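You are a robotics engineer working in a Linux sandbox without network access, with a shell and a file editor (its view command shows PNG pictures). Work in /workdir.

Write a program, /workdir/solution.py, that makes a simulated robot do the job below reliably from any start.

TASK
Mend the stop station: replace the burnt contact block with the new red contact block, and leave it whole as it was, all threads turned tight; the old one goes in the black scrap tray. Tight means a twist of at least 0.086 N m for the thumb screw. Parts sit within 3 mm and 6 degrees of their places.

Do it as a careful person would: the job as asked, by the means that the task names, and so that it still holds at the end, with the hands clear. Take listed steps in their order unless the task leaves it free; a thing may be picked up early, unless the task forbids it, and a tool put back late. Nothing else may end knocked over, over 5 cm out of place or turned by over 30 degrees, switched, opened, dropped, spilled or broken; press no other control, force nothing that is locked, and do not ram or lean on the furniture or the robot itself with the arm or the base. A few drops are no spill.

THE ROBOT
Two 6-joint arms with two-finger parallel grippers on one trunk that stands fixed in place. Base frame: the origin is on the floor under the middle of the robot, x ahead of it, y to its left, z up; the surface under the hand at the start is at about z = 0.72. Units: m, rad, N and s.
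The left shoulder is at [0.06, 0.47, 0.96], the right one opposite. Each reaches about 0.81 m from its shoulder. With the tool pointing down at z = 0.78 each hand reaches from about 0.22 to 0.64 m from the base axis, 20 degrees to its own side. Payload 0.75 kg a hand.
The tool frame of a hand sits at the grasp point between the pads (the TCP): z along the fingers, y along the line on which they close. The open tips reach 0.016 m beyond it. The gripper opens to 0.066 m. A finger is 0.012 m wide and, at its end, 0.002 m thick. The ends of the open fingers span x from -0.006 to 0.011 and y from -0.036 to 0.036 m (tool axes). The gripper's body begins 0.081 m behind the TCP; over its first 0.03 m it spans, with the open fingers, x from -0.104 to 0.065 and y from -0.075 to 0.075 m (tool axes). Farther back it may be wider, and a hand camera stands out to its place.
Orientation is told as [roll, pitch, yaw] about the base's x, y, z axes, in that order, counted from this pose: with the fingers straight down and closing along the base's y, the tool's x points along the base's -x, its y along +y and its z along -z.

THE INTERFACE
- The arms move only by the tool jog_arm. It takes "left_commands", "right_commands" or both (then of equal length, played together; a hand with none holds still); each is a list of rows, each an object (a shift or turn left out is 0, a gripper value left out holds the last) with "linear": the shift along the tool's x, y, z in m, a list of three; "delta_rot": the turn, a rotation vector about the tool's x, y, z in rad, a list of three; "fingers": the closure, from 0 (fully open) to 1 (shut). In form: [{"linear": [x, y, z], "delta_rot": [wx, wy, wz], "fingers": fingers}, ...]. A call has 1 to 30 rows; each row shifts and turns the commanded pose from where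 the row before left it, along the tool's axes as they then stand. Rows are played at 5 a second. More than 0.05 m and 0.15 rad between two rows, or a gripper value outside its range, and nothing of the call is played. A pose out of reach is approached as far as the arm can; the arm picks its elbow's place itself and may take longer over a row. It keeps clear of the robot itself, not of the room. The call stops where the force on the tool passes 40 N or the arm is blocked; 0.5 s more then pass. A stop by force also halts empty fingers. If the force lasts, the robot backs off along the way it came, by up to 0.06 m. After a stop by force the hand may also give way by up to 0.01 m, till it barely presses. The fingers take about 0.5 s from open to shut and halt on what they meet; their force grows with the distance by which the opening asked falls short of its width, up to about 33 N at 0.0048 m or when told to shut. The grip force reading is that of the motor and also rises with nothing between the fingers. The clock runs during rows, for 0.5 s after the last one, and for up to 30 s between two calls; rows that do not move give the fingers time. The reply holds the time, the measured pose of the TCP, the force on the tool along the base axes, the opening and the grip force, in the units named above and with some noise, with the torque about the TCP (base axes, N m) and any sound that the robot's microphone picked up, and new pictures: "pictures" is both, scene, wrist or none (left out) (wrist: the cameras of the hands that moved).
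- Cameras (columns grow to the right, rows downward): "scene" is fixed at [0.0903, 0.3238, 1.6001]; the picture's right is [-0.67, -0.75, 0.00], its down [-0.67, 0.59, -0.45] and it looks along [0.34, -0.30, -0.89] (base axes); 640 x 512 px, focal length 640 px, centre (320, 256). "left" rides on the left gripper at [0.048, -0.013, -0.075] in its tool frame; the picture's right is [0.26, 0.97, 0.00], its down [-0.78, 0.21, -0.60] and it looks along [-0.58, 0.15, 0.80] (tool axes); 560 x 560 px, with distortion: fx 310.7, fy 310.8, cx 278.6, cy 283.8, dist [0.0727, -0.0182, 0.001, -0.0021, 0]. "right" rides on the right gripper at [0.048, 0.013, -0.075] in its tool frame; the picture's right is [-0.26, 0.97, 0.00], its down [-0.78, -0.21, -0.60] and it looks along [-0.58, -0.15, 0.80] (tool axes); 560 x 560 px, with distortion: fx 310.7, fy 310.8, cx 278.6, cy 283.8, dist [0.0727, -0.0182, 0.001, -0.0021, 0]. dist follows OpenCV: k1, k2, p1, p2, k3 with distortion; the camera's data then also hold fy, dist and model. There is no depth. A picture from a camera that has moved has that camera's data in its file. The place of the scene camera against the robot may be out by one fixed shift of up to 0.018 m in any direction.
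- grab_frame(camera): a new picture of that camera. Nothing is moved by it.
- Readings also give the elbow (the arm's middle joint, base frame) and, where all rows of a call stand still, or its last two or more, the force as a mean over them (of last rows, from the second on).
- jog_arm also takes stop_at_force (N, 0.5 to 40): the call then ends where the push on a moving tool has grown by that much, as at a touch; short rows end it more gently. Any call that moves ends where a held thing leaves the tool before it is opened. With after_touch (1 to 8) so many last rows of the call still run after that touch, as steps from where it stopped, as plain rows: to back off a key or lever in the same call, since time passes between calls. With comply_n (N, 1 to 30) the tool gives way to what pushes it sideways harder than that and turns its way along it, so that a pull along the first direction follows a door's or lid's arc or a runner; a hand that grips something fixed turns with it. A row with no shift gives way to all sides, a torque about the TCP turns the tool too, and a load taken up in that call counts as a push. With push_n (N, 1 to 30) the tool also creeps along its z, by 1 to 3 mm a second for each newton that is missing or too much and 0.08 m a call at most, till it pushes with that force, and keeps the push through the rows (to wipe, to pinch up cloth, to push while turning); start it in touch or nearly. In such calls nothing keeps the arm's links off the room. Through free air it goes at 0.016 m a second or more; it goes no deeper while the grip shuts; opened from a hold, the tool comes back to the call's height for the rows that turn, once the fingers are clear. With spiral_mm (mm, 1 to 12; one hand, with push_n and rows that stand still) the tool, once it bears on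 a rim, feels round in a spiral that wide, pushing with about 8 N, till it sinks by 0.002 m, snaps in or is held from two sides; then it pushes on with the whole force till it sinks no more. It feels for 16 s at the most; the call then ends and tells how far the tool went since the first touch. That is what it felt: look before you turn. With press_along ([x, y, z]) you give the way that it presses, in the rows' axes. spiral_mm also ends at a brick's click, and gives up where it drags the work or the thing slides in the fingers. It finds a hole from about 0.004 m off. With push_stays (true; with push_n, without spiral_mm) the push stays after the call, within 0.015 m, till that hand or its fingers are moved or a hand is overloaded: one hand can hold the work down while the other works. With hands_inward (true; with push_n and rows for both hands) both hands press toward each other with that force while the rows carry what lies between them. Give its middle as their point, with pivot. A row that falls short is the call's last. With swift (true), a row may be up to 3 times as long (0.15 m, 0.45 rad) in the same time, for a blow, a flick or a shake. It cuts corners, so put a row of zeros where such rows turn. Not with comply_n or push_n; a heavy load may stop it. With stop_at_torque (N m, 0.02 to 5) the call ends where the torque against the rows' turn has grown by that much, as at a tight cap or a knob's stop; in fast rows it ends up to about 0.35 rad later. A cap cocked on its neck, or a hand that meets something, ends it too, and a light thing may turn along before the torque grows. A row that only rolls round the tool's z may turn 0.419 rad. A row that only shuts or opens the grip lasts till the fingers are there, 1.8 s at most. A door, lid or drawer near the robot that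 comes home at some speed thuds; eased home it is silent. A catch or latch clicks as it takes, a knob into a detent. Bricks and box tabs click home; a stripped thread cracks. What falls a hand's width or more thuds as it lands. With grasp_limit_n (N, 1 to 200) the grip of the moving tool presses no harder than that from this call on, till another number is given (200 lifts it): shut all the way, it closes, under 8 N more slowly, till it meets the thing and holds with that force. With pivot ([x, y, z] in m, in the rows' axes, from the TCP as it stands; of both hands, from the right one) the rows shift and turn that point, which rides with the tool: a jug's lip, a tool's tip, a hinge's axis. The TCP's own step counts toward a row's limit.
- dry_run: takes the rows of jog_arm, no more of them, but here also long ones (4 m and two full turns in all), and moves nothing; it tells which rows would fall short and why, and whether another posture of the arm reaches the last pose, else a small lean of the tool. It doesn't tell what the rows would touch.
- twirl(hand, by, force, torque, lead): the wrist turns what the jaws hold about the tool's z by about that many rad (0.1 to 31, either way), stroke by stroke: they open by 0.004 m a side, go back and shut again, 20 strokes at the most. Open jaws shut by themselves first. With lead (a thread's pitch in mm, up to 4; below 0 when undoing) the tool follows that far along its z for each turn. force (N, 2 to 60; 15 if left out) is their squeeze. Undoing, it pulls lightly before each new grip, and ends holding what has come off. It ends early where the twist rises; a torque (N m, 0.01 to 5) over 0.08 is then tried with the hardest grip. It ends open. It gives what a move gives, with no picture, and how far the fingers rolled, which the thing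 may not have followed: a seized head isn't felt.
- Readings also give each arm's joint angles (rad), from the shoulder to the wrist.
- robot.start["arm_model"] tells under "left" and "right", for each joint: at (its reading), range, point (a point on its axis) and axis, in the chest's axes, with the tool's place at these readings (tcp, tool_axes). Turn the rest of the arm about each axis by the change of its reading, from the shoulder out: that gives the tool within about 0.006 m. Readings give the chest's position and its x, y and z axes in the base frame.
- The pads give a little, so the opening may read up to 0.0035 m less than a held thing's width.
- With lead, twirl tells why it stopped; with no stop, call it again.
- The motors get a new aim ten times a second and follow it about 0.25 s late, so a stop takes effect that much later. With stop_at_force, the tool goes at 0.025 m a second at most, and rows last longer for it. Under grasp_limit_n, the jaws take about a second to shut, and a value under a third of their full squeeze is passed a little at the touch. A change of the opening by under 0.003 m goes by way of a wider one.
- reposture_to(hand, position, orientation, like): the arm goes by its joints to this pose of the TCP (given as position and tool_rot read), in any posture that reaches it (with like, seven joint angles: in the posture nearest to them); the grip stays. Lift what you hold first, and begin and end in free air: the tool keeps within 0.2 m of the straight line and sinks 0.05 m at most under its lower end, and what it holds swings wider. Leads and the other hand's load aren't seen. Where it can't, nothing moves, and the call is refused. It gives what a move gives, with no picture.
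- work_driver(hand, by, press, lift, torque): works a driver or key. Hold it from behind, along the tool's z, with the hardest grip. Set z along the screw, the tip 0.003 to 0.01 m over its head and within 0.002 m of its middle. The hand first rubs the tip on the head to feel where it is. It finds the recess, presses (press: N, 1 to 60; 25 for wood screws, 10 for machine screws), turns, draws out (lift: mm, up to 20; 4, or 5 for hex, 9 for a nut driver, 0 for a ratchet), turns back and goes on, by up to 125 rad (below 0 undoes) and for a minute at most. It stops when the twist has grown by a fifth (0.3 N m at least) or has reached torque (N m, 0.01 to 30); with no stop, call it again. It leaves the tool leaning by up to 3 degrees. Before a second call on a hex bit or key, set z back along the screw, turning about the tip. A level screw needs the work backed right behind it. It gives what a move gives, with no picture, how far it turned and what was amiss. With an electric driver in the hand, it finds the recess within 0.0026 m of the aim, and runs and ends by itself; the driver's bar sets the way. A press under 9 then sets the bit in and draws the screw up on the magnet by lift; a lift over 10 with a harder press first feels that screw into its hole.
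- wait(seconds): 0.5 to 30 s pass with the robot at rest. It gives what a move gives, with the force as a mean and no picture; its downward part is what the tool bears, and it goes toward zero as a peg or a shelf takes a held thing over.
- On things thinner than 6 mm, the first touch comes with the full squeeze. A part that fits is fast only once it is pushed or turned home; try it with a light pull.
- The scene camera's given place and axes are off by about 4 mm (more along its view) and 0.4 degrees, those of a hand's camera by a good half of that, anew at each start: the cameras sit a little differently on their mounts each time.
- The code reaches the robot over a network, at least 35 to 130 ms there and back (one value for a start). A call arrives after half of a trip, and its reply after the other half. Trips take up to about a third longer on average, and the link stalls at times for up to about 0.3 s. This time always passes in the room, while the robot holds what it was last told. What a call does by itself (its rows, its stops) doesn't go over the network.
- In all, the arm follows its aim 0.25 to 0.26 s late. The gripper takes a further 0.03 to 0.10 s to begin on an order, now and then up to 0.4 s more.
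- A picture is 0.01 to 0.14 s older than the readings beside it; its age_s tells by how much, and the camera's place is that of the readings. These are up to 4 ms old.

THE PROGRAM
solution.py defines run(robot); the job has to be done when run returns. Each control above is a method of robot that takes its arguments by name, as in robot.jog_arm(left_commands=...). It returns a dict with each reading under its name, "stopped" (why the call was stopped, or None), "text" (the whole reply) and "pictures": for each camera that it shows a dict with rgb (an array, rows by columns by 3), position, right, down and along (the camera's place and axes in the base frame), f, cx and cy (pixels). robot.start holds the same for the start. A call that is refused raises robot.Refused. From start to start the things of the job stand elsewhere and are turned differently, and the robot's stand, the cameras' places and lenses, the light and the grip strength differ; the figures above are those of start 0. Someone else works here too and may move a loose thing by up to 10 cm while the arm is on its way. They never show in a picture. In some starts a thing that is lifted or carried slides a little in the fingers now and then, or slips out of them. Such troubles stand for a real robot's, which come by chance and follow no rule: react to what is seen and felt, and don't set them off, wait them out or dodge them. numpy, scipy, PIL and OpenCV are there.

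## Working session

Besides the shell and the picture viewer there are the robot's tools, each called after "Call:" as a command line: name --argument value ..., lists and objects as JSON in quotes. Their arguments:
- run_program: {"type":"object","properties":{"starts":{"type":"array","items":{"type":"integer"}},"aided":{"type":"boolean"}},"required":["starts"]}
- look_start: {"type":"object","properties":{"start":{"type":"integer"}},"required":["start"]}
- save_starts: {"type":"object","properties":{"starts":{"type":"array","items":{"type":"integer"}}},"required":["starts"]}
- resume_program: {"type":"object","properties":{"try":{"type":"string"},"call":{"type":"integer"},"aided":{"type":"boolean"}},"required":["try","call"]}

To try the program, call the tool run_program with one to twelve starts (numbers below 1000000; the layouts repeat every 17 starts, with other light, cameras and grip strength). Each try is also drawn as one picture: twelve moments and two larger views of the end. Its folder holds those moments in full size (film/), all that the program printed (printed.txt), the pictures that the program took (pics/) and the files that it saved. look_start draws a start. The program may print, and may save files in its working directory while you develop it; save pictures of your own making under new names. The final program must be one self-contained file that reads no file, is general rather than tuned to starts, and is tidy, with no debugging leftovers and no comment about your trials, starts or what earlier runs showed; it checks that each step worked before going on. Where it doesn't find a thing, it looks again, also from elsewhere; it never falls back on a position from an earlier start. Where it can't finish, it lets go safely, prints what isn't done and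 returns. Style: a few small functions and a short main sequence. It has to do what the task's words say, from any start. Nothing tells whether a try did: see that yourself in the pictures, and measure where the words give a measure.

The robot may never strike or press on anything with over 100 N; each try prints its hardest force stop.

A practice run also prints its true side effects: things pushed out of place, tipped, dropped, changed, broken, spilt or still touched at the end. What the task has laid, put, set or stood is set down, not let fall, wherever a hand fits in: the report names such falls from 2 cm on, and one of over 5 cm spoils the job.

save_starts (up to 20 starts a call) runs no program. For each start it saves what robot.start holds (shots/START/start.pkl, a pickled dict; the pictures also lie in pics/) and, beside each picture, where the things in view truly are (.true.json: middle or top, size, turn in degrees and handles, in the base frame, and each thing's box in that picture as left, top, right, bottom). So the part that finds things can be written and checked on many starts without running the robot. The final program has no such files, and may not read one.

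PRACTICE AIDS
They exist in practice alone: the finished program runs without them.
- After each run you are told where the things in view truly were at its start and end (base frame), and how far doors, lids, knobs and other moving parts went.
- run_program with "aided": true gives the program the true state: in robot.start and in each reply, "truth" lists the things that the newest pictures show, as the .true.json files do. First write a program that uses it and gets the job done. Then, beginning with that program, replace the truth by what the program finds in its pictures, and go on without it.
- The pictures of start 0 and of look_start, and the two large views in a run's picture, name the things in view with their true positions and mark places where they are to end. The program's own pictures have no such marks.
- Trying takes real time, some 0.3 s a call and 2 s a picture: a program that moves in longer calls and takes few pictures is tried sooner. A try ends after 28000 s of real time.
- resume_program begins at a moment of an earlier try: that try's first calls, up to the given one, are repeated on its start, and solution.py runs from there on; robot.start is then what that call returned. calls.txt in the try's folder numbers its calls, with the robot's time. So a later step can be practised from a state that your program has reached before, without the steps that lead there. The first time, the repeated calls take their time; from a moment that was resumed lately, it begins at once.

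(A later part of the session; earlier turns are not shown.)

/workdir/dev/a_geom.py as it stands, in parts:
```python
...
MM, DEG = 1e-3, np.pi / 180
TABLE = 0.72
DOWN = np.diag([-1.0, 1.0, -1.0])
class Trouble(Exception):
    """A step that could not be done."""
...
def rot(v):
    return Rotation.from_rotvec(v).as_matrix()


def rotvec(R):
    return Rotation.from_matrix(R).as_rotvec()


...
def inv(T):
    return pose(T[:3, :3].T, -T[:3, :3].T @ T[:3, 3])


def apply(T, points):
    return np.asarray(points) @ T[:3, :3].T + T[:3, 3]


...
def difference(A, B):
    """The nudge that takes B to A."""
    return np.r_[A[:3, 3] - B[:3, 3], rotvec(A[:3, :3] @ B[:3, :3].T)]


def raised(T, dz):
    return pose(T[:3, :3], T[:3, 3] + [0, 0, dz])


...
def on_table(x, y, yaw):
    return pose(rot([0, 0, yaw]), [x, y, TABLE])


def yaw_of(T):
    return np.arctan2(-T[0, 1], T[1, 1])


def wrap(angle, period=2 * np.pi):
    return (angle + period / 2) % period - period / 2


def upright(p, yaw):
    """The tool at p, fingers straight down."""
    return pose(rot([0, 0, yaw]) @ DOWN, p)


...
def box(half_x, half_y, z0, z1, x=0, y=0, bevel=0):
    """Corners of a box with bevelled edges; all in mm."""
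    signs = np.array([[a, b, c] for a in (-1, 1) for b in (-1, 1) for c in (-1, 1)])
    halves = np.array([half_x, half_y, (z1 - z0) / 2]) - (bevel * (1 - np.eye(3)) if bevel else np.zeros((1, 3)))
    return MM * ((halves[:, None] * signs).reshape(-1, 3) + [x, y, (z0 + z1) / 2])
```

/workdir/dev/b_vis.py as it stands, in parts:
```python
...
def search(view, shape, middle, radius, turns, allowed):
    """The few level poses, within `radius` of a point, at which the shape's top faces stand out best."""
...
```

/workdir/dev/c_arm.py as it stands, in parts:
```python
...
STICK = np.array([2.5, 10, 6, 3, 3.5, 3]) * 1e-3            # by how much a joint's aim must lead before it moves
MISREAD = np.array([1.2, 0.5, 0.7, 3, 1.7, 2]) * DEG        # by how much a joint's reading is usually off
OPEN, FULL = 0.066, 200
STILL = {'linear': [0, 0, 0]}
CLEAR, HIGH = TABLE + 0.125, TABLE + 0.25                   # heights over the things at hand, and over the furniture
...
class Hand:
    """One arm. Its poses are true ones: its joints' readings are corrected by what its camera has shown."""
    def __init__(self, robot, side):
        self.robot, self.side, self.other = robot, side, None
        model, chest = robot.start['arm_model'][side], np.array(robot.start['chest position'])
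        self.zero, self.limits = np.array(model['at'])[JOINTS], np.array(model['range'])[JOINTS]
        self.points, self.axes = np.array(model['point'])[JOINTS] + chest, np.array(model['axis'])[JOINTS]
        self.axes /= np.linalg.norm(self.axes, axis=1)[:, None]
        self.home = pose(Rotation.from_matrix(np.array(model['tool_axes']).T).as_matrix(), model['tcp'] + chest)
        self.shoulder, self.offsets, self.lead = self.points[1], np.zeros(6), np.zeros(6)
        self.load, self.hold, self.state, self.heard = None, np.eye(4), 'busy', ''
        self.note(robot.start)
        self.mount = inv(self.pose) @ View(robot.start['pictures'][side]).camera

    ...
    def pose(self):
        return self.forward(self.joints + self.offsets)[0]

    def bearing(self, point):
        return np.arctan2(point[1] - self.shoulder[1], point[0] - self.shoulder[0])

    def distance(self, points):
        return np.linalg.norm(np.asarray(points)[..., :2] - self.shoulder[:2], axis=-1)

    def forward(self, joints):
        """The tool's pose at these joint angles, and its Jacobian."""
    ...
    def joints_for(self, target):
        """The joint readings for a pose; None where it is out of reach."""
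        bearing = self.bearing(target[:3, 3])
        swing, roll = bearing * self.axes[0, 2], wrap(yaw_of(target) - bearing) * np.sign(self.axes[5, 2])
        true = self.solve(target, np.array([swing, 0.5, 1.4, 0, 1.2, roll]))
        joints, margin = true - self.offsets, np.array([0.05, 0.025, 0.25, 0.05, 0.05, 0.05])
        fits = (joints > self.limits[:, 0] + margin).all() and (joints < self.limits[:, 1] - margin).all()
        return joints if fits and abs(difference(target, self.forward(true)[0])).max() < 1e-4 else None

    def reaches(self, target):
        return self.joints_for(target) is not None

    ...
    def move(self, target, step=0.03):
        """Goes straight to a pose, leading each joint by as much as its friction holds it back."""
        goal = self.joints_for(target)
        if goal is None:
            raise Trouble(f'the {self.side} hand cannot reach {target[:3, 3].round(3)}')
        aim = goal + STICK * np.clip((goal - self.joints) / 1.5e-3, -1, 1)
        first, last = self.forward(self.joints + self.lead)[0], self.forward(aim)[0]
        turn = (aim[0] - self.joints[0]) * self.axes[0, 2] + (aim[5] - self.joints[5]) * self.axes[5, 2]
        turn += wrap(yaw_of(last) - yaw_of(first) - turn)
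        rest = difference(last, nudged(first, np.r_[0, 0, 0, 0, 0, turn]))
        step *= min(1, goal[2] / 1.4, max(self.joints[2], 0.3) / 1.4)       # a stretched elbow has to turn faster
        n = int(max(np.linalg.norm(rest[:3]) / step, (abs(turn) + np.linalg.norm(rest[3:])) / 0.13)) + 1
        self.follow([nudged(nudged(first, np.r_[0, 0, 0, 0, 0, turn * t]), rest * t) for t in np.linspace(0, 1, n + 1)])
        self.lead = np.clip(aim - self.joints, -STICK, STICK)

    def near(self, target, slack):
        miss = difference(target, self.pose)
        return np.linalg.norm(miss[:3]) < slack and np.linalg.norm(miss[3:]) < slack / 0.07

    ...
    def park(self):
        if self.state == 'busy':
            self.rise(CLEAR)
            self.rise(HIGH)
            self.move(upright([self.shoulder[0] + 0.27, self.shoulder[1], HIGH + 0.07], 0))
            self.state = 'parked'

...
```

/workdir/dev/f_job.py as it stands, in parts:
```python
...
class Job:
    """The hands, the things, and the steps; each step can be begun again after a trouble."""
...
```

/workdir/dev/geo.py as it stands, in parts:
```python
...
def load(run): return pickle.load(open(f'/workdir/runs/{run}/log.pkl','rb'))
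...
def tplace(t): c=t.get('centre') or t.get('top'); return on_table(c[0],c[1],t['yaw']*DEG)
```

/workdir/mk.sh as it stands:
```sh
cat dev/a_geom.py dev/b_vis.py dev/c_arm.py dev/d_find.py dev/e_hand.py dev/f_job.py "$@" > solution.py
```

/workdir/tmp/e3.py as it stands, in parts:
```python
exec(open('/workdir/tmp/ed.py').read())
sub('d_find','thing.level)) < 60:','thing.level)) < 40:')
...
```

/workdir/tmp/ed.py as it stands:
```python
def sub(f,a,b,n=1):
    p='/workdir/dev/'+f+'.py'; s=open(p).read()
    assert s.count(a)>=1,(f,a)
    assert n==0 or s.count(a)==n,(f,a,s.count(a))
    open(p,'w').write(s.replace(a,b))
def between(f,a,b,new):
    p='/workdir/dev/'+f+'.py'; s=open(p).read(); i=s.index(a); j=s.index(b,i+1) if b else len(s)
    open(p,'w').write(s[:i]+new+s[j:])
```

```bash
cd /workdir; echo 55; awk '/STEP 11/,/END/' runs/027_start55/log.txt | cut -c1-150 | head -48; echo 129; awk '/STEP 12/,/END/' runs/027_start129/log.txt | cut -c1-150 | head -8; echo 36; awk '/STEP 12/,/END/' runs/027_start36/log.txt | cut -c1-170 | head -32
```

```text
55
 737.3 STEP 11 pull_burnt [] real 839 cpu 31
 764.1   look 68 r base 0.94 [-1.3 -1.9 -0.   0.1  0.6 -0.3] at [ 0.349 -0.027  0.72 ] -135 true [0.347, -0.02, 0.741] -135.0 tilt 0
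 769.0   look 69 r base 0.89 [-0.1 -0.5 -0.2 -0.1  0.2 -0.1] at [ 0.348 -0.028  0.72 ] -135 true [0.347, -0.02, 0.741] -135.0 tilt 0
 779.6   look 70 r base 0.90 [ 0.3  0.3  0.  -0.  -0.   0.1] at [ 0.349 -0.027  0.72 ] -135 true [0.347, -0.02, 0.741] -135.0 tilt 0
 781.6     move [-12.6   1.   -4.6  -4.    0.2  12.7] [0.6, -1.0, 1.1]
 783.2     move [-14.6   2.   -2.2  -4.1   0.   13. ] [-0.3, -0.3, -0.2]
 784.9     move [-16.5   3.5   0.3  -4.   -0.   13.5] [-0.8, -0.4, 2.6]
 787.5   press right 8 [  3.2  -1.1 -24.7   0.1  -0.1  -0.7] [-4.2, -10.2, 12.2] z 24.6
 799.9   look 71 l base 0.98 [ 0.5  1.7 -0.1 -0.1 -0.2 -0.2] at [ 0.35  -0.024  0.72 ] -135 true [0.348, -0.018, 0.741] -135.0 tilt 0
 804.1   look 72 l base 0.96 [-0.3  0.6  0.1  0.   0.1 -0.1] at [ 0.35  -0.023  0.72 ] -135 true [0.348, -0.018, 0.741] -135.0 tilt 0
 812.5   look 73 l base 0.91 [ 0.1  0.7  0.  -0.1 -0.  -0.1] at [ 0.35  -0.022  0.72 ] -135 true [0.348, -0.017, 0.741] -135.0 tilt 0
 814.0   grasp left burnt block gap 12.7 off [-0.1 -1.3 -0.5 -0.5 -0.1  0.1] lean 0
 817.4     move [ -2.6   4.  -11.6   1.1   0.7   0.8] [3.2, -4.3, -11.6]
 819.8     ! left pop 
 819.8     move [ 3.7 -6.6 14.3 -1.5 -1.1 -0.7] [3.4, -4.8, 0.7]
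 819.8 TROUBLE the burnt block does not come out
 850.5   look 74 r base 0.86 [-3.4  0.   0.1  0.3  0.8  0.6] at [ 0.347 -0.022  0.721] -134 true [0.345, -0.015, 0.741] -134.0 tilt 0
 855.0   look 75 r base 0.90 [ 0.2 -0.3 -0.4 -0.1  0.  -0.1] at [ 0.347 -0.023  0.72 ] -134 true [0.345, -0.015, 0.741] -134.0 tilt 0
 866.1   look 76 r base 0.90 [-0.2 -0.   0.1 -0.   0.   0.1] at [ 0.347 -0.023  0.72 ] -134 true [0.345, -0.015, 0.741] -134.0 tilt 0
 868.1     move [-12.3  -0.7  -5.5  -4.2  -0.2  12.1] [0.5, -1.9, -0.4]
 869.7     move [-13.9   0.9  -2.5  -3.9  -0.3  12.6] [0.9, 1.5, 1.8]
 871.3     move [-14.9   1.   -1.   -4.    0.1  12.7] [-0.8, -0.8, -0.9]
 872.1   press right 8 [ 0.1  0.  -0.  -0.  -0.1  0. ] [-1.0, -0.9, 0.7] z 47.9
 880.8   look 77 l base 0.94 [-2.3  1.8  0.   0.  -0.1  0.9] at [ 0.348 -0.021  0.72 ] -134 true [0.345, -0.015, 0.741] -134.0 tilt 0
 888.0   look 78 l base 0.93 [-0.3 -0.1 -0.   0.   0.1  0. ] at [ 0.348 -0.021  0.72 ] -134 true [0.345, -0.015, 0.741] -134.0 tilt 0
 897.6   look 79 l base 0.87 [-0.2  0.  -0.2  0.1  0.1 -0. ] at [ 0.347 -0.021  0.72 ] -134 true [0.345, -0.015, 0.741] -134.0 tilt 0
 899.0   grasp left burnt block gap 12.9 off [-0.1  1.1  1.3  0.1  0.1 -0. ] lean 0
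 902.4     move [-0.5  0.3 -5.2  0.1  0.2  0. ] [9.6, -12.6, -6.3]
 906.0     move [ 0.4 -1.1  2.6 -0.4 -0.1  0. ] [-4.0, 6.0, 4.1]
 906.0 TROUBLE the burnt block does not come out
 936.2   look 80 r base 0.95 [-0.7 -2.   0.2  0.1  0.7 -0.1] at [ 0.347 -0.023  0.72 ] -134 true [0.345, -0.015, 0.741] -134.0 tilt 0
 941.8   look 81 r base 0.92 [ 0.3  0.1 -0.1 -0.   0.2 -0.2] at [ 0.347 -0.023  0.72 ] -134 true [0.345, -0.015, 0.741] -134.0 tilt 0
 952.3   look 82 r base 0.92 [-0.  -0.   0.2 -0.  -0.   0.1] at [ 0.347 -0.023  0.721] -134 true [0.345, -0.015, 0.741] -134.0 tilt 0
 954.4     move [-11.5  -0.8  -6.5  -4.2   0.1  12.4] [0.6, 2.1, -0.1]
 956.0     move [-13.    0.3  -3.7  -4.    0.1  12.4] [1.4, 1.4, 0.9]
 957.6     move [-14.2   0.6  -1.8  -4.1  -0.1  12.7] [1.5, 0.2, 0.9]
 960.2   press right 8 [  0.6   0.9 -24.1   0.5  -0.5  -0.2] [-8.8, -17.9, 22.9] z 23.3
 972.0   look 83 l base 0.97 [ 1.1  1.7  0.  -0.1 -0.1 -0. ] at [ 0.349 -0.019  0.72 ] -134 true [0.346, -0.014, 0.741] -134.0 tilt 0
 977.0   look 84 l base 0.94 [-0.   0.4  0.   0.   0.  -0.1] at [ 0.348 -0.018  0.72 ] -134 true [0.346, -0.013, 0.741] -134.0 tilt 0
 986.0   look 85 l base 0.94 [ 0.5  0.6 -0.1  0.   0.1 -0.1] at [ 0.349 -0.018  0.72 ] -134 true [0.347, -0.013, 0.741] -134.0 tilt 0
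 987.5   grasp left burnt block gap 12.9 off [0.4 1.1 2.8 0.4 0.2 0.1] lean 0
 990.9     move [-1.   1.1 -3.4  0.3  0.4  0.1] [2.1, -1.3, -6.4]
 994.7     move [ 1.6 -2.2  7.2 -0.6 -0.4  0.1] [-6.0, 8.5, 2.5]
 994.7 TROUBLE the burnt block does not come out
1025.1   look 86 r base 0.91 [-0.3 -0.8  0.3  0.2  0.7 -0.4] at [ 0.349 -0.019  0.721] -135 true [0.347, -0.012, 0.741] -134.0 tilt 0
1028.7   look 87 r base 0.93 [ 0.1 -0.  -0.1  0.   0.1  0. ] at [ 0.349 -0.019  0.721] -135 true [0.347, -0.012, 0.741] -134.0 tilt 0
1033.0   look 88 r base 0.89 [-0.3 -0.1 -0.  -0.1  0.   0.1] at [ 0.348 -0.019  0.72 ] -135 true [0.347, -0.012, 0.741] -134.0 tilt 0
1035.9     move [-4.1 -2.  -4.2 -0.9  1.5  0.4] [-2.3, -4.6, 9.5]
129
 843.6 STEP 12 scrap_burnt [] real 921 cpu 36
 843.6   cheapest burnt block [ 0.252 -0.052] 32 cost 0.840 of 751
 860.3   press left 4 [-0.3  0.1 -0.3  0.  -0.   0. ] [-0.1, 2.1, 2.4] z 16.5
 860.3 TROUBLE the burnt block met something on its way down
 865.8   cheapest burnt block [ 0.252 -0.052] 32 cost 0.840 of 751
 872.3   press left 4 [ 0.   0.  -0.2  0.  -0.   0. ] [-1.5, 4.5, 2.7] z 16.2
 872.3 TROUBLE the burnt block met something on its way down
 877.9   cheapest burnt block [ 0.252 -0.052] 32 cost 0.840 of 751
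36
 790.8 STEP 12 scrap_burnt [] real 888 cpu 36
 790.8   cheapest burnt block [0.296 0.072] 148 cost 0.856 of 238
 805.6   press left 4 [ 0.8 -0.4  0.2  0.   0.   0.2] [-5.0, 6.2, 7.6] z 1.0
 810.4   look 75 l burnt block 0.80 [ 0.4 -0.2 -1.6  0.3 -0.1  0.1] at [0.292 0.07  0.719] 148 true [0.291, 0.073, 0.735] 147.0 tilt 0
 813.5     ! left  stopped in row 5 (left hand): the force on the tool passed its limit at 40 N (the readings are from after the 
 813.5 TROUBLE the left hand was stopped in row 5 (left hand): the force on the tool passed its limit at 40 N (the readings are from after the stop) (hand on the other ar
 820.6     ! left  stopped in row 3 (left hand): the force on the tool passed its limit at 40 N (the readings are from after the 
 820.6 TROUBLE the left hand was stopped in row 3 (left hand): the force on the tool passed its limit at 40 N (the readings are from after the stop) (hand on the other ar
 838.3   look 76 r burnt block 0.87 [ 0.3  0.3  0.5  0.   0.  -0.4] at [0.293 0.07  0.72 ] 148 true [0.291, 0.073, 0.735] 147.0 tilt 0
 846.1   look 77 r burnt block 0.87 [ 0.3  0.7 -0.1  0.  -0.  -0.2] at [0.293 0.071 0.72 ] 147 true [0.291, 0.073, 0.735] 147.0 tilt 0
 859.6   look 78 r burnt block 1.00 [-0.6  0.   0.1 -0.  -0.   0.1] at [0.292 0.071 0.72 ] 147 true [0.291, 0.073, 0.735] 147.0 tilt 0
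 860.6 TROUBLE the fingers missed the burnt block
 872.5   look 79 r burnt block 0.77 [ 0.1  0.5 -0.  -0.  -0.  -0.1] at [0.292 0.071 0.72 ] 147 true [0.291, 0.073, 0.735] 147.0 tilt 0
 879.3   look 80 r burnt block 0.85 [ 0.  -0.2  0.1 -0.  -0.   0.2] at [0.292 0.071 0.72 ] 147 true [0.291, 0.073, 0.735] 147.0 tilt 0
 888.0 TROUBLE the burnt block is not where it was
 888.0   look 81 r burnt block 0.00 [0. 0. 0. 0. 0. 0.] at [0.292 0.071 0.72 ] 147 true [0.291, 0.073, 0.735] 147.0 tilt 0
 900.2   spot 82 burnt block True (array([0.293, 0.07 , 0.72 ]), 149) true [0.291, 0.073, 0.735] 147.0 tilt 0
 911.0   spot 83 burnt block False  true [0.291, 0.073, 0.735] 147.0 tilt 0
 911.0 TROUBLE the burnt block is not where it was
 911.0   look 83 r burnt block 0.00 [0. 0. 0. 0. 0. 0.] at [0.293 0.07  0.72 ] 149 true [0.291, 0.073, 0.735] 147.0 tilt 0
 911.0 STEP 13 leave [] real 983 cpu 37
 918.5 END real 988 cpu 37
```

```bash
cd /workdir && export OMP_NUM_THREADS=1 && cat > tmp/q3.py <<'EOF'
exec(open('/workdir/dev/geo.py').read())
class R: pass
for run,ks in (('027_start55',(68,69,70,86,87,88)),('027_start36',range(68,80)),('027_start129',range(-7,0))):
    d=load(run); r=R(); r.start=d['start']; H={s:Hand(r,s) for s in('left','right')}
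    for k in ks:
        v=d['views'][k]; h=H[v['side']]; h.offsets=v['offsets']; h.joints=v['joints']; print(run,k,v['tag'],v['side'],np.round(h.joints,2),h.pose[:3,3],'z',np.round(h.pose[:3,2],2),'x',np.round(h.pose[:3,0],2),'%.3f'%h.distance(h.pose[:3,3]))
print(r.start['arm_model']['right']); print(r.start.keys())
EOF
python3 tmp/q3.py; ls runs/027_start36/film runs/027_start129/film runs/027_start55/film; python3 - <<'EOF'
import cv2,glob,numpy as np
ims=[]
for r,ks in (('36',(-3,-2,-1)),('129',(-3,-2,-1)),('55',(-5,-4,-3))):
    f=sorted(glob.glob(f'/workdir/runs/027_start{r}/film/*'))
    row=[]
    for k in ks:
        im=cv2.resize(cv2.imread(f[k]),(448,358)); cv2.putText(im,r+' '+f[k].split('/')[-1],(4,16),0,.5,(0,255,255),1); row.append(im)
    ims.append(np.hstack(row))
cv2.imwrite('/workdir/tmp/m.png',np.vstack(ims))
EOF
```

```text
027_start55 68 pull_burnt right [ 1.13  0.36  2.14 -2.22  0.25  2.41] [ 0.3018 -0.0582  0.8362] z [ 0.46  0.53 -0.71] x [-0.45 -0.55 -0.7 ] 0.478
027_start55 69 pull_burnt right [ 1.13  0.48  2.15 -2.55  0.35  2.78] [ 0.3018 -0.0613  0.7947] z [ 0.47  0.53 -0.7 ] x [-0.46 -0.53 -0.71] 0.475
027_start55 70 pull_burnt right [ 1.08  0.54  2.15 -3.07  0.29  3.07] [ 0.2894 -0.061   0.7689] z [ 0.34  0.57 -0.75] x [-0.33 -0.67 -0.66] 0.469
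027_start55 86 pull_burnt right [ 1.14  0.37  2.13 -2.18  0.26  2.39] [ 0.2997 -0.0528  0.8378] z [ 0.47  0.54 -0.7 ] x [-0.44 -0.54 -0.71] 0.481
027_start55 87 pull_burnt right [ 1.14  0.5   2.12 -2.48  0.34  2.72] [ 0.301  -0.0524  0.7951] z [ 0.47  0.53 -0.71] x [-0.46 -0.53 -0.71] 0.482
027_start55 88 pull_burnt right [ 1.13  0.55  2.12 -2.58  0.37  2.82] [ 0.3017 -0.0532  0.7772] z [ 0.46  0.53 -0.71] x [-0.46 -0.54 -0.71] 0.482
027_start36 68 pull_burnt right [ 1.06  0.48  1.88 -1.6   0.1   1.77] [0.3273 0.0009 0.8392] z [ 0.4   0.58 -0.71] x [-0.39 -0.6  -0.7 ] 0.542
027_start36 69 pull_burnt right [ 1.04  0.6   1.88 -2.97  0.09  3.05] [ 0.3195 -0.0018  0.7852] z [ 0.32  0.58 -0.75] x [-0.33 -0.67 -0.66] 0.535
027_start36 70 pull_burnt right [ 1.06  0.6   1.86 -3.    0.07  3.  ] [0.3104 0.0055 0.786 ] z [ 0.31  0.58 -0.75] x [-0.25 -0.71 -0.65] 0.537
027_start36 71 pull_burnt left [ 0.82  0.75  1.32 -0.02  1.07  0.15] [0.4112 0.0958 0.7978] z [ 0.   -0.01 -1.  ] x [-0.81  0.58 -0.01] 0.513
027_start36 72 pull_burnt left [ 0.82  0.8   1.32 -0.02  1.02  0.15] [0.4124 0.0964 0.7723] z [-0. -0. -1.] x [-0.81  0.58 -0.  ] 0.514
027_start36 73 pull_burnt left [ 0.82  0.84  1.32 -0.02  0.99  0.15] [0.4126 0.0965 0.7545] z [-0. -0. -1.] x [-0.81  0.58 -0.  ] 0.514
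027_start36 74 pull_burnt left [ 0.82  0.71  1.29 -0.02  1.15  0.15] [0.4126 0.097  0.8267] z [-0.  0. -1.] x [-0.81  0.59  0.01] 0.513
027_start36 75 scrap_burnt left [ 1.05  0.65  1.6  -0.02  0.9  -1.12] [0.2912 0.0713 0.7776] z [-0.01  0.   -1.  ] x [ 0.53  0.85 -0.  ] 0.461
027_start36 76 scrap_burnt right [ 1.03  0.45  1.48 -2.92 -0.74  3.06] [0.3142 0.0185 0.9166] z [ 0.12  0.42 -0.9 ] x [-0.43 -0.79 -0.43] 0.551
027_start36 77 scrap_burnt right [ 1.04  0.65  1.3  -2.92 -0.91  3.06] [0.3097 0.0287 0.8579] z [ 0.02  0.28 -0.96] x [-0.44 -0.86 -0.26] 0.558
027_start36 78 scrap_burnt right [ 1.05  0.85  1.11 -2.93 -1.05  3.06] [0.3049 0.0369 0.797 ] z [-0.06  0.15 -0.99] x [-0.43 -0.9  -0.11] 0.563
027_start36 79 scrap_burnt right [ 1.05  0.81  1.03 -2.93 -1.27  3.06] [0.2984 0.0232 0.8432] z [-0.12  0.06 -0.99] x [-0.41 -0.91 -0.01] 0.548
027_start129 -7 pull_burnt right [ 0.67  0.55  1.76  1.2   0.63 -1.82] [ 0.3965 -0.0632  0.8392] z [ 0.    0.7  -0.71] x [-0.01 -0.71 -0.7 ] 0.528
027_start129 -6 pull_burnt right [ 0.68  0.65  1.78  1.42  0.56 -2.06] [ 0.3962 -0.0609  0.7958] z [ 0.03  0.71 -0.7 ] x [-0.01 -0.7  -0.71] 0.529
027_start129 -5 pull_burnt right [ 0.68  0.69  1.78  1.47  0.57 -2.12] [ 0.3956 -0.0626  0.7774] z [ 0.03  0.71 -0.7 ] x [-0.01 -0.7  -0.71] 0.528
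027_start129 -4 pull_burnt left [ 0.95  0.76  1.3  -0.1   1.08  1.17] [0.3753 0.0608 0.7978] z [ 0.   -0.01 -1.  ] x [-0.96 -0.28  0.  ] 0.517
027_start129 -3 pull_burnt left [ 0.95  0.81  1.3  -0.1   1.03  1.17] [0.3767 0.0595 0.773 ] z [-0.   -0.01 -1.  ] x [-0.96 -0.28  0.01] 0.518
027_start129 -2 pull_burnt left [ 0.95  0.84  1.3  -0.1   1.    1.17] [0.3776 0.0604 0.754 ] z [-0.   -0.01 -1.  ] x [-0.96 -0.29  0.01] 0.518
027_start129 -1 pull_burnt left [ 0.95  0.71  1.29 -0.09  1.16  1.17] [0.3744 0.0638 0.8278] z [-0.01 -0.   -1.  ] x [-0.96 -0.28  0.01] 0.514
{'at': [0.37891, 0.11764, 0.0, 1.53502, 0.0007, 1.5029, 0.37769], 'range': [[-3.05433, 3.05433], [-1.81514, 1.22173], [0.0, 0.0], [0.03491, 3.10669], [-3.05433, 3.05433], [-1.8326, 2.19911], [-3.05433, 3.05433]], 'point': [[0.06, -0.47, -0.048], [0.06, -0.47, 0.0], [0.06, -0.47, 0.0], [0.1477, -0.4351, 0.2909], [0.3329, -0.3614, 0.2746], [0.4255, -0.3245, 0.2664], [0.4241, -0.325, 0.1616]], 'axis': [[0.0, 0.0, 1.0], [-0.3699, 0.9291, 0.0], [0.0, 0.0, 0.0], [-0.3699, 0.9291, 0.0], [0.926, 0.3686, -0.0818], [-0.3698, 0.9291, 0.0007], [-0.0134, -0.0045, -0.9999]], 'slides': [False, False, False, False, False, False, False], 'tcp': [0.4229, -0.3254, 0.0667], 'tool_axes': [[-0.9999, -0.0003, 0.0126], [-0.0003, 1.0, -0.0045], [-0.0126, -0.0045, -0.9999]]}
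dict_keys(['stopped', 'text', 't', 'left_position', 'left_tool_rot', 'left_ft_force', 'left_wrist_torque', 'left_finger_gap', 'left_gripper_force', 'left_joint angles', 'left_elbow', 'right_position', 'right_tool_rot', 'right_ft_force', 'right_wrist_torque', 'right_finger_gap', 'right_gripper_force', 'right_joint angles', 'right_elbow', 'chest position', 'chest axes', 'truth', 'pictures', 'arm_model'])
runs/027_start129/film:
00_0s.png
01_38s.png
02_81s.png
03_118s.png
04_167s.png
05_238s.png
06_300s.png
07_423s.png
08_593s.png
09_737s.png
10_862s.png
11_984s.png

runs/027_start36/film:
00_0s.png
01_38s.png
02_88s.png
03_109s.png
04_153s.png
05_217s.png
06_306s.png
07_425s.png
08_591s.png
09_697s.png
10_817s.png
11_919s.png

runs/027_start55/film:
00_0s.png
01_37s.png
02_92s.png
03_131s.png
04_191s.png
05_270s.png
06_413s.png
07_570s.png
08_711s.png
09_842s.png
10_1036s.png
11_1182s.png
```

View /workdir/tmp/m.png

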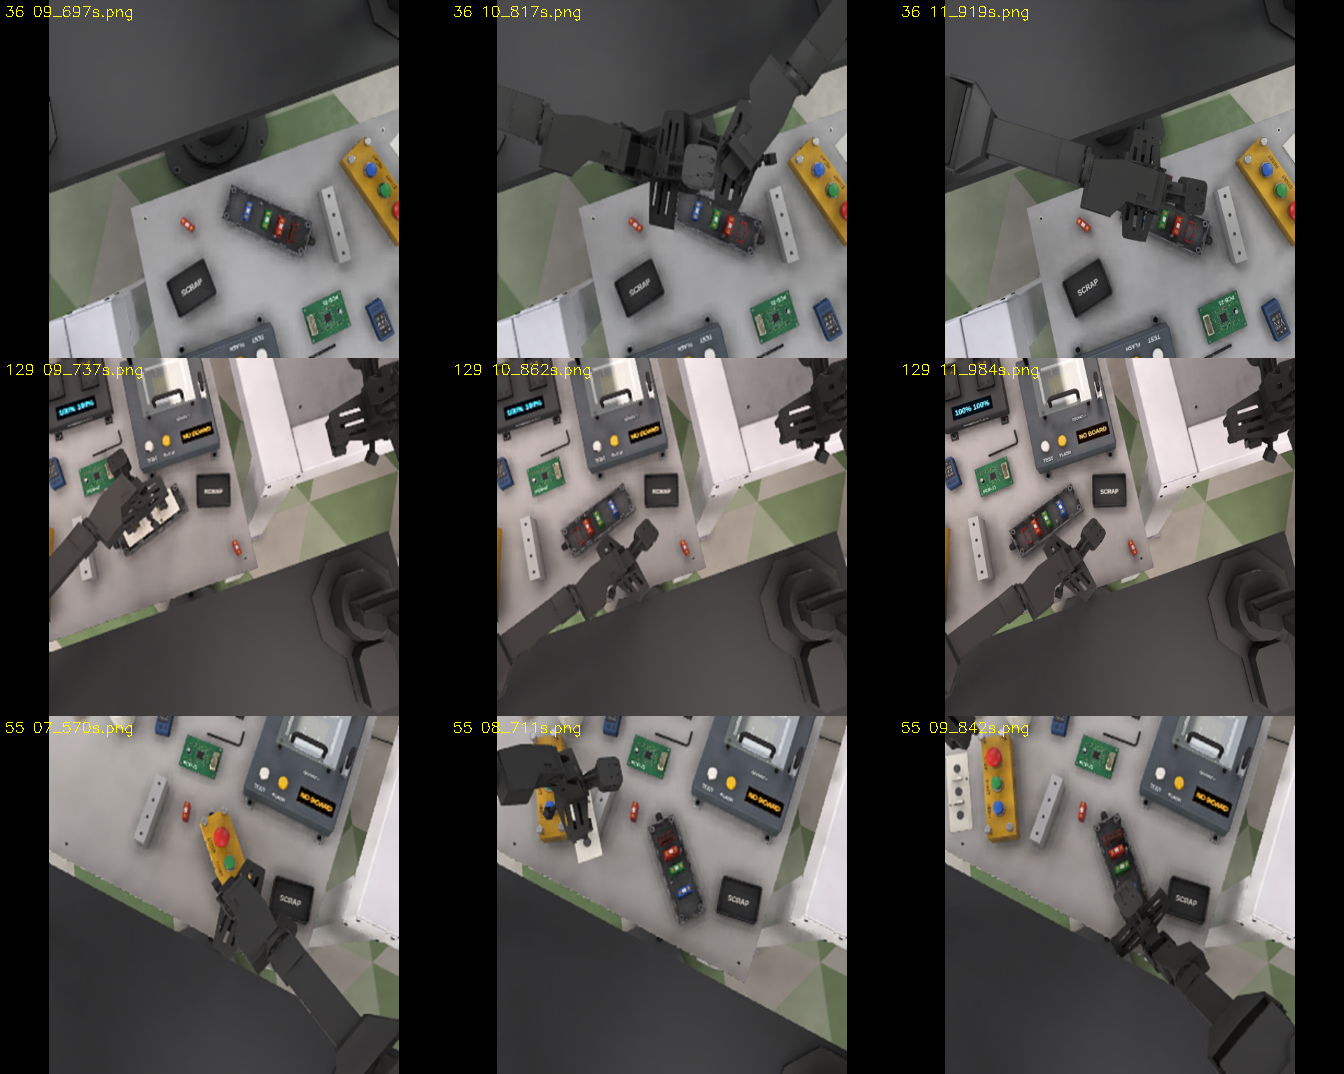

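```bash
cd /workdir && grep -h "burnt contact" -o runs/027_start*/log.txt | wc -l; export OMP_NUM_THREADS=1; python3 - <<'EOF'
exec(open('/workdir/dev/geo.py').read())
import glob
for r in sorted(glob.glob('/workdir/runs/02[567]_*')):
    if r.count('_')==1:
        try: print(r[-12:],load(r.split('/')[-1])['states'][-1][1]['rest']['seat'][0,3],end='; ')
        except Exception as e: print(e)
EOF
cat > dev/x_dry.py <<'EOF'

def run(robot):
    job=Job(robot); f=open('dry.txt','w')
    for h in job.hands: h.park()
    for h,s in ((job.left,1),(job.right,-1)):
        for x in (.22,.25,.28,.31):
            for y in ((.15,.05,-.02,-.09) if s==1 else (.05,-.05)):
                for k in range(-150,151,60):
                    p=np.array([x,s*y,TABLE+.029]); T=upright(p,h.bearing(p)+k*DEG)
                    if not h.reaches(T): print(h.side,x,y,k,'myIK',file=f); continue
                    A=h.pose; mid=upright([.33,s*.2,TABLE+.2],(h.bearing(p)+k*DEG)/2)
                    path=[A,mid,raised(T,.1),raised(T,.05),raised(T,.025),T]
                    rows=[{'linear':(inv(a)@b)[:3,3].tolist(),'delta_rot':rotvec((inv(a)@b)[:3,:3]).tolist()} for a,b in zip(path,path[1:])]
                    try: r=robot.dry_run(**{h.side+'_commands':rows}); t=r['text'] if isinstance(r,dict) else r
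                    except Exception as e: t='ERR '+str(e)
                    print(h.side,x,y,k,repr(t)[:420],file=f,flush=True)
    print(r if not isinstance(r,dict) else list(r))
EOF
sh mk.sh dev/x_dry.py
```

```text
0
s/025_start0 -0.067; s/025_start5 -0.067; s/026_start0 -0.067; /026_start11 -0.067; s/026_start3 -0.067; s/026_start9 -0.067; 027_start110 -0.067; 027_start129 -0.067; /027_start18 -0.067; /027_start36 -0.067; /027_start55 -0.067; /027_start74 -0.067; 
```

Call:
run_program --starts '[129]' --aided true

```text
start 129: the program ran to its end; ended at 20 s after 134 calls; force stops 0; side effects: none; picture: runs/028_start129/film.png
truly, at the start (base frame, m): stop station base middle [0.393, 0.01, 0.741], turned -71.0 degrees; stop station lid middle [0.396, 0.001, 0.764], turned -71.0 degrees; red contact block middle [0.259, -0.221, 0.735], turned 104.0 degrees; red button head middle [0.38, 0.049, 0.789], turned -71.0 degrees; green button head middle [0.396, 0.001, 0.784], turned -71.0 degrees; blue button head middle [0.412, -0.046, 0.784], turned -71.0 degrees; thumb screw middle [0.341, 0.083, 0.762], turned -71.0 degrees; thumb screw middle [0.39, 0.1, 0.762], turned -71.0 degrees; thumb screw middle [0.402, -0.097, 0.762], turned -71.0 degrees; thumb screw middle [0.451, -0.08, 0.762], turned -71.0 degrees; black scrap tray top [0.405, -0.192, 0.724], turned -104.0 degrees; screw stand middle [0.37, 0.195, 0.744], turned -90.0 degrees; tester lid clamp middle [0.621, -0.218, 0.817], turned to 90.0 degrees (shut 0.0, open 90.0); black scrap tray middle [0.405, -0.192, 0.732], turned -104.0 degrees; circuit board middle [0.53, 0.13, 0.729], turned -86.0 degrees; test button middle [0.542, -0.04, 0.772], slid to -0.0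 (shut 0.0, open 0.004)
truly, at the end (base frame, m): stop station base middle [0.393, 0.01, 0.741], turned -71.0 degrees; stop station lid middle [0.396, 0.001, 0.764], turned -71.0 degrees; red contact block middle [0.259, -0.221, 0.735], turned 104.0 degrees; red button head middle [0.38, 0.049, 0.789], turned -71.0 degrees; green button head middle [0.396, 0.001, 0.784], turned -71.0 degrees; blue button head middle [0.412, -0.046, 0.784], turned -71.0 degrees; thumb screw middle [0.341, 0.083, 0.762], turned -71.0 degrees; thumb screw middle [0.39, 0.1, 0.762], turned -71.0 degrees; thumb screw middle [0.402, -0.097, 0.762], turned -71.0 degrees; thumb screw middle [0.451, -0.08, 0.762], turned -71.0 degrees; black scrap tray top [0.405, -0.192, 0.724], turned -104.0 degrees; small white cup middle [0.53, 0.35, 0.759], turned -90.0 degrees; water bottle middle [0.63, 0.51, 0.826], turned -70.0 degrees; screw stand middle [0.37, 0.195, 0.744], turned -90.0 degrees; black scrap tray middle [0.405, -0.192, 0.732], turned -104.0 degrees; green cup nest middle [0.705, -0.615, 0.857], turned -90.0 degrees
truly, parts that move: tester lid clamp turns from 0 (shut) to 90 (open) degrees: 90 at the start, 90 to 90 on the way, 90 at the end; test button slides from 0 (shut) to 4 (open) mm: -0 at the start, -0 to -0 on the way, -0 at the end; flash button slides from 0 (shut) to 4 (open) mm: -0 at the start, -0 to -0 on the way, -0 at the end
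['stopped', 'text', 'every row is in reach', 'truth', 'pictures']
```

```bash
cd /workdir && wc -l runs/028_*/dry.txt; cut -d' ' -f5- runs/028_*/dry.txt | sed 's/[0-9.]\+/N/g' | sort | uniq -c | sort -rn | cut -c1-460 | head -12
```

```text
144 runs/028_start129/dry.txt
     85 'every row is in reach'
     12 myIK
      7 "left hand would fall short: row N, N, N (row N: the arm would meet the robot's body; short by N m and N rad; no clear posture reaches the last pose from here; it does with the tool turned by [-N, N, -N] rad about the base axes)"
      6 "left hand would fall short: row N (row N: the arm would meet the robot's body; short by N m and N rad; no clear posture reaches the last pose from here; it does with the tool turned by [-N, N, N] rad about the base axes)"
      4 "right hand would fall short: row N, N, N (row N: the arm would meet the robot's body; short by N m and N rad; no clear posture reaches the last pose from here; it does with the tool turned by [-N, N, N] rad about the base axes)"
      4 "left hand would fall short: row N, N, N (row N: the arm would meet the robot's body; short by N m and N rad; no clear posture reaches the last pose from here; it does with the tool turned by [-N, N, N] rad about the base axes)"
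      4 "left hand would fall short: row N, N (row N: the arm would meet the robot's body; short by N m and N rad; no clear posture reaches the last pose from here; it does with the tool turned by [-N, N, N] rad about the base axes)"
      3 "right hand would fall short: row N, N, N (row N: the arm would meet the robot's body; short by N m and N rad; no clear posture reaches the last pose from here; it does with the tool turned by [N, N, N] rad about the base axes)"
      3 "left hand would fall short: row N (row N: the arm would meet the robot's body; short by N m and N rad; no clear posture reaches the last pose from here; it does with the tool turned by [N, N, N] rad about the base axes)"
      2 "right hand would fall short: row N, N (row N: the arm would meet the robot's body; short by N m and N rad; no clear posture reaches the last pose from here; it does with the tool turned by [N, N, N] rad about the base axes)"
      2 "right hand would fall short: row N, N (row N: the arm would meet the robot's body; short by N m and N rad; no clear posture reaches the last pose from here; it does with the tool turned by [-N, N, N] rad about the base axes)"
      2 "right hand would fall short: row N (row N: the arm would meet the robot's body; short by N m and N rad; no clear posture reaches the last pose from here; it does with the tool turned by [N, N, N] rad about the base axes)"
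```

```bash
cd /workdir && python3 - <<'EOF'
import re,collections
t=collections.OrderedDict()
for l in open('runs/028_start129/dry.txt'):
    s,x,y,k,rest=l.split(' ',4)
    m=re.search(r'short: row ([\d, ]+) \(row (\d): (.*?); short by ([\d.]+)',rest)
    t.setdefault((s,x,y),[]).append('  ok   ' if 'every' in rest else ' myIK  ' if 'myIK' in rest else '%s:%s%3.0f '%(m[1][0],'b' if 'body' in m[3] else '?',float(m[4])*1e3) if m else rest[:60])
for k,v in t.items(): print(*k,'\t',*v)
EOF
grep -m2 short runs/028_start129/dry.txt
```

```text
left 0.22 0.15 	 4:b 28  4:b 20  3:b 27  3:b  6  4:b 21  3:b 28 
left 0.22 0.05 	 3:b  9  4:b 12  3:b 28  3:b 15  4:b 15  3:b 31 
left 0.22 -0.02 	 3:b 11  4:b  5  3:b 28  3:b 15  4:b 10  3:b 30 
left 0.22 -0.09 	 3:b 14    ok    3:b 29  3:b 18  5:b 11  3:b 31 
left 0.25 0.15 	   ok      ok    5:b  9    ok      ok    5:b 11 
left 0.25 0.05 	   ok      ok    5:b 11    ok      ok    5:b 10 
left 0.25 -0.02 	   ok      ok    5:b 11    ok      ok    5:b  9 
left 0.25 -0.09 	   ok      ok    5:b  9    ok      ok    5:b  8 
left 0.28 0.15 	   ok      ok      ok      ok      ok      ok   
left 0.28 0.05 	   ok      ok      ok      ok      ok      ok   
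left 0.28 -0.02 	   ok      ok      ok      ok      ok      ok   
left 0.28 -0.09 	  myIK    myIK    myIK    myIK    myIK    myIK  
left 0.31 0.15 	   ok      ok      ok      ok      ok      ok   
left 0.31 0.05 	   ok      ok      ok      ok      ok      ok   
left 0.31 -0.02 	   ok      ok      ok      ok      ok      ok   
left 0.31 -0.09 	  myIK    myIK    myIK    myIK    myIK    myIK  
right 0.22 0.05 	 3:b 41  4:b 23  3:b 25  3:b 38  4:b 25  3:b 19 
right 0.22 -0.05 	 3:b 41  4:b 17  3:b 27  3:b 39  4:b 17  3:b 23 
right 0.25 0.05 	 5:b 13    ok      ok    5:b 14    ok      ok   
right 0.25 -0.05 	 5:b 13    ok      ok    5:b 14    ok      ok   
right 0.28 0.05 	   ok      ok      ok      ok      ok      ok   
right 0.28 -0.05 	   ok      ok      ok      ok      ok      ok   
right 0.31 0.05 	   ok      ok      ok      ok      ok      ok   
right 0.31 -0.05 	   ok      ok      ok      ok      ok      ok   
left 0.22 0.15 -150 "left hand would fall short: row 4, 5 (row 4: the arm would meet the robot's body; short by 0.028 m and 0.0 rad; no clear posture reaches the last pose from here; it does with the tool turned by [-0.052, 0.262, 0.0] rad about the base axes)"
left 0.22 0.15 -90 "left hand would fall short: row 4, 5 (row 4: the arm would meet the robot's body; short by 0.02 m and 0.0 rad; no clear posture reaches the last pose from here; it does with the tool turned by [0.227, 0.122, 0.0] rad about the base axes)"
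```

```bash
cd /workdir && cat > tmp/e4.py <<'EOF'
exec(open('/workdir/tmp/ed.py').read())
sub('c_arm','''OPEN, FULL = 0.066, 200
''','''RAIL = box(20, 80, -91, -89)                                # the gripper's widest part, in the tool frame
TRUNK_FRONT, TRUNK_TOP = 0.19, 0.94
OPEN, FULL = 0.066, 200
''')
sub('c_arm','''        self.shoulder, self.offsets''','''        self.limits += np.outer([0.05, 0.025, 0.25, 0.05, 0.05, 0.05], [1, -1])
        self.limits[3], self.limits[4, 0] = (-1.6, 1.6), 0.25               # a straight wrist would flip over
        self.shoulder, self.offsets''')
between('c_arm','        joints, margin = true - self.offsets','    def reaches(','''        joints = true - self.offsets
        rail = apply(self.forward(joints)[0], RAIL)
        fits = ((joints > self.limits[:, 0]) & (joints < self.limits[:, 1])).all()
        clear = ((rail[:, 0] > TRUNK_FRONT) | (rail[:, 2] > TRUNK_TOP)).all()
        return joints if fits and clear and abs(difference(target, self.forward(true)[0])).max() < 1e-4 else None

''')
sub('c_arm','''        self.lead = np.clip(aim - self.joints, -STICK, STICK)
''','''        self.lead = np.clip(aim - self.joints, -STICK, STICK)
        if not self.near(target, 0.03):
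            raise Trouble(f'the {self.side} hand fell short of {target[:3, 3].round(3)}')
''')
EOF
python3 tmp/e4.py; export OMP_NUM_THREADS=1; cat > tmp/q4.py <<'EOF'
exec(open('/workdir/dev/geo.py').read())
import json
class R: pass
for s in range(17):
    r=R(); r.start=pickle.load(open(f'/workdir/shots/{s}/start.pkl','rb')); h=Hand(r,'right')
    t=[t for t in json.load(open(f'/workdir/shots/{s}/pics/000_scene.true.json'))['things'] if t['name']=='stop station lid']
    if not t: print(s,'?'); continue
    P=tplace(t[0]); out=[]
    body=np.vstack([RAIL,box(1,25,-110,-70,65)])
    for lean in (45,38,31,24,17):
        row=''
        for turn in range(-60,61,15):
            L=pose(rot([0,0,np.pi+turn*DEG])@rot([0,-lean*DEG,0])@DOWN,np.array([52,-10,32])*MM)@pose(p=np.array([-7.5,0,-16.4])*MM)
            js=[h.joints_for(raised(P@L,z)) for z in (-.005,.07,.16)]
            if js[0] is not None and js[1] is not None: out.append((apply(L,body)[:,0].min()*1e3,lean,turn,js[0][3],js[0][4],js[2] is not None))
    out.sort(reverse=True); print(s,'%.0f'%(h.distance(apply(P,[.05,0,0]))*1e3),'across %.0f'%np.degrees(wrap(h.bearing(apply(P,[.05,0,0]))-yaw_of(P)-np.pi)),len(out),' | '.join('%.0f: %d %d j4 %.2f j5 %.2f %d'%o for o in out[:3]))
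EOF
python3 tmp/q4.py
```

```text
0 669 across -3 21 95: 38 0 j4 0.06 j5 0.37 1 | 85: 45 15 j4 0.92 j5 0.33 1 | 85: 45 -15 j4 -0.86 j5 0.28 1
1 577 across -49 34 107: 45 0 j4 1.14 j5 0.76 1 | 95: 38 0 j4 0.92 j5 0.73 1 | 85: 45 15 j4 0.96 j5 1.00 1
2 545 across 3 38 73: 38 -15 j4 -1.32 j5 0.27 1 | 70: 24 0 j4 -0.09 j5 0.42 1 | 61: 31 15 j4 0.48 j5 0.25 1
3 692 across -65 7 60: 45 -30 j4 0.86 j5 0.69 1 | 49: 38 -30 j4 0.61 j5 0.80 1 | 34: 45 -45 j4 0.82 j5 0.41 1
4 477 across 17 33 73: 38 -15 j4 -1.46 j5 0.44 1 | 70: 24 0 j4 -0.48 j5 0.33 1 | 61: 31 -15 j4 -1.03 j5 0.41 1
5 621 across -25 35 107: 45 0 j4 1.31 j5 0.39 1 | 95: 38 0 j4 0.82 j5 0.43 1 | 85: 45 15 j4 1.12 j5 0.64 1
6 732 across 7 0 
7 626 across -28 32 107: 45 0 j4 1.23 j5 0.44 1 | 95: 38 0 j4 0.82 j5 0.49 1 | 85: 45 15 j4 1.06 j5 0.70 1
8 657 across -17 25 107: 45 0 j4 1.04 j5 0.29 1 | 95: 38 0 j4 0.54 j5 0.42 1 | 85: 45 15 j4 1.02 j5 0.56 1
9 496 across -30 34 95: 38 0 j4 1.49 j5 0.40 1 | 85: 45 15 j4 1.43 j5 0.66 1 | 83: 31 0 j4 1.01 j5 0.37 1
10 551 across -59 35 107: 45 0 j4 1.07 j5 0.88 1 | 95: 38 0 j4 0.90 j5 0.84 1 | 85: 45 15 j4 0.90 j5 1.12 1
11 596 across -24 39 107: 45 0 j4 1.50 j5 0.37 1 | 95: 38 0 j4 0.96 j5 0.37 1 | 85: 45 15 j4 1.23 j5 0.60 1
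12 636 across -13 35 95: 38 0 j4 0.54 j5 0.31 1 | 85: 45 15 j4 1.16 j5 0.45 1 | 83: 31 0 j4 0.27 j5 0.50 1
13 625 across -28 32 107: 45 0 j4 1.24 j5 0.45 1 | 95: 38 0 j4 0.82 j5 0.49 1 | 85: 45 15 j4 1.06 j5 0.71 1
14 574 across -31 38 107: 45 0 j4 1.48 j5 0.47 1 | 95: 38 0 j4 1.07 j5 0.45 1 | 85: 45 15 j4 1.20 j5 0.70 1
15 632 across -12 36 95: 38 0 j4 0.52 j5 0.29 1 | 85: 45 15 j4 1.20 j5 0.43 1 | 83: 31 0 j4 0.25 j5 0.48 1
16 566 across -30 38 107: 45 0 j4 1.54 j5 0.46 1 | 95: 38 0 j4 1.11 j5 0.43 1 | 85: 45 15 j4 1.24 j5 0.68 1
```

```bash
cd /workdir && export OMP_NUM_THREADS=1; cat > tmp/q4.py <<'EOF'
exec(open('/workdir/dev/geo.py').read())
import json
class R: pass
for s in range(17):
    r=R(); r.start=pickle.load(open(f'/workdir/shots/{s}/start.pkl','rb')); h=Hand(r,'right')
    t=[t for t in json.load(open(f'/workdir/shots/{s}/pics/000_scene.true.json'))['things'] if t['name']=='stop station lid']
    P=tplace(t[0]); out=[]
    if s==6: P=on_table(.43,.185,-127*DEG)
    if s==3: P=on_table(.426,.15,-71*DEG)
    body=np.vstack([RAIL,box(1,28,-111,-81,-104),box(1,28,-111,-81,-60),box(1,1,-111,-81,-104)])
    for lean in (45,38,31,24):
      for roll in (0,45,-45,90,-90):
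        for turn in range(-60,61,15):
            L=pose(rot([0,0,np.pi+turn*DEG])@rot([0,-lean*DEG,0])@DOWN@rot([0,0,roll*DEG]),np.array([52,-10,32])*MM)@pose(p=np.array([-7.5,0,-16.4])*MM)
            js=[h.joints_for(raised(P@L,z)) for z in (-.005,.07)]
            if js[0] is not None and js[1] is not None:
                q=abs(apply(L,body)[:,:2]-[-.067,0]); gap=min(np.linalg.norm(np.maximum(q-b,0),axis=1).min() for b in ([.08,.022],[.028,.104]))
                j=js[0]; out.append((2*max(.035-gap,0)-.15*min(j[4],.5)+.03*abs(j[3])+.0002*abs(roll),gap*1e3,lean,turn,roll,j[3],j[4]))
    out.sort(); print(s,' | '.join('%.3f %.0f: %d %d r%d j4 %.2f j5 %.2f'%o for o in out[:1]+[o for o in out if o[4]==0][:2]))
EOF
python3 tmp/q4.py
```

```text
0 -0.052 29: 31 0 r-45 j4 0.02 j5 0.59 | -0.011 17: 45 -30 r0 j4 -0.95 j5 0.53 | -0.008 16: 45 30 r0 j4 0.95 j5 0.59
1 -0.041 40: 45 30 r-45 j4 0.83 j5 1.26 | -0.027 28: 45 0 r0 j4 1.14 j5 0.76 | -0.019 21: 45 15 r0 j4 0.96 j5 1.00
2 -0.030 40: 45 -45 r45 j4 -1.21 j5 0.74 | 0.004 3: 24 60 r0 j4 0.52 j5 0.82 | 0.004 3: 24 45 r0 j4 0.50 j5 0.66
3 -0.047 42: 38 -15 r45 j4 0.62 j5 0.86 | -0.028 25: 45 -15 r0 j4 0.87 j5 0.74 | -0.007 17: 45 -30 r0 j4 0.87 j5 0.45
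4 -0.027 34: 38 -30 r45 j4 -1.19 j5 0.62 | 0.002 17: 45 -30 r0 j4 -1.38 j5 0.70 | 0.003 9: 45 -60 r0 j4 -0.91 j5 1.10
5 -0.040 35: 38 15 r-45 j4 0.85 j5 0.64 | -0.014 21: 45 15 r0 j4 1.12 j5 0.64 | -0.008 16: 45 30 r0 j4 0.96 j5 0.91
6 -0.061 35: 38 15 r-45 j4 0.15 j5 0.52 | -0.032 25: 45 -15 r0 j4 -0.74 j5 0.55 | -0.023 28: 45 0 r0 j4 -0.44 j5 0.33
7 -0.040 35: 38 15 r-45 j4 0.83 j5 0.71 | -0.016 28: 45 0 r0 j4 1.23 j5 0.44 | -0.016 21: 45 15 r0 j4 1.06 j5 0.70
8 -0.051 28: 31 -15 r45 j4 0.04 j5 0.53 | -0.017 21: 45 15 r0 j4 1.02 j5 0.56 | -0.009 16: 45 30 r0 j4 0.92 j5 0.84
9 -0.033 37: 45 60 r-90 j4 0.79 j5 1.27 | -0.005 21: 45 15 r0 j4 1.43 j5 0.66 | -0.002 16: 45 30 r0 j4 1.15 j5 0.85
10 -0.043 40: 45 30 r-45 j4 0.78 j5 1.37 | -0.030 28: 45 0 r0 j4 1.07 j5 0.88 | -0.021 21: 45 15 r0 j4 0.90 j5 1.12
11 -0.037 35: 38 15 r-45 j4 0.94 j5 0.59 | -0.011 21: 45 15 r0 j4 1.23 j5 0.60 | -0.006 16: 45 30 r0 j4 1.03 j5 0.85
12 -0.044 28: 31 -15 r45 j4 -0.06 j5 0.46 | -0.006 21: 45 15 r0 j4 1.16 j5 0.45 | -0.006 16: 45 30 r0 j4 1.02 j5 0.72
13 -0.040 35: 38 15 r-45 j4 0.83 j5 0.71 | -0.017 28: 45 0 r0 j4 1.24 j5 0.45 | -0.016 21: 45 15 r0 j4 1.06 j5 0.71
14 -0.036 35: 38 15 r-45 j4 0.97 j5 0.66 | -0.013 28: 45 0 r0 j4 1.48 j5 0.47 | -0.012 21: 45 15 r0 j4 1.20 j5 0.70
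15 -0.042 28: 31 -15 r45 j4 -0.09 j5 0.45 | -0.005 16: 45 30 r0 j4 1.05 j5 0.69 | -0.003 0: 24 -15 r0 j4 -0.06 j5 0.68
16 -0.035 35: 38 15 r-45 j4 1.00 j5 0.64 | -0.011 21: 45 15 r0 j4 1.24 j5 0.68 | -0.009 28: 45 0 r0 j4 1.54 j5 0.46
```

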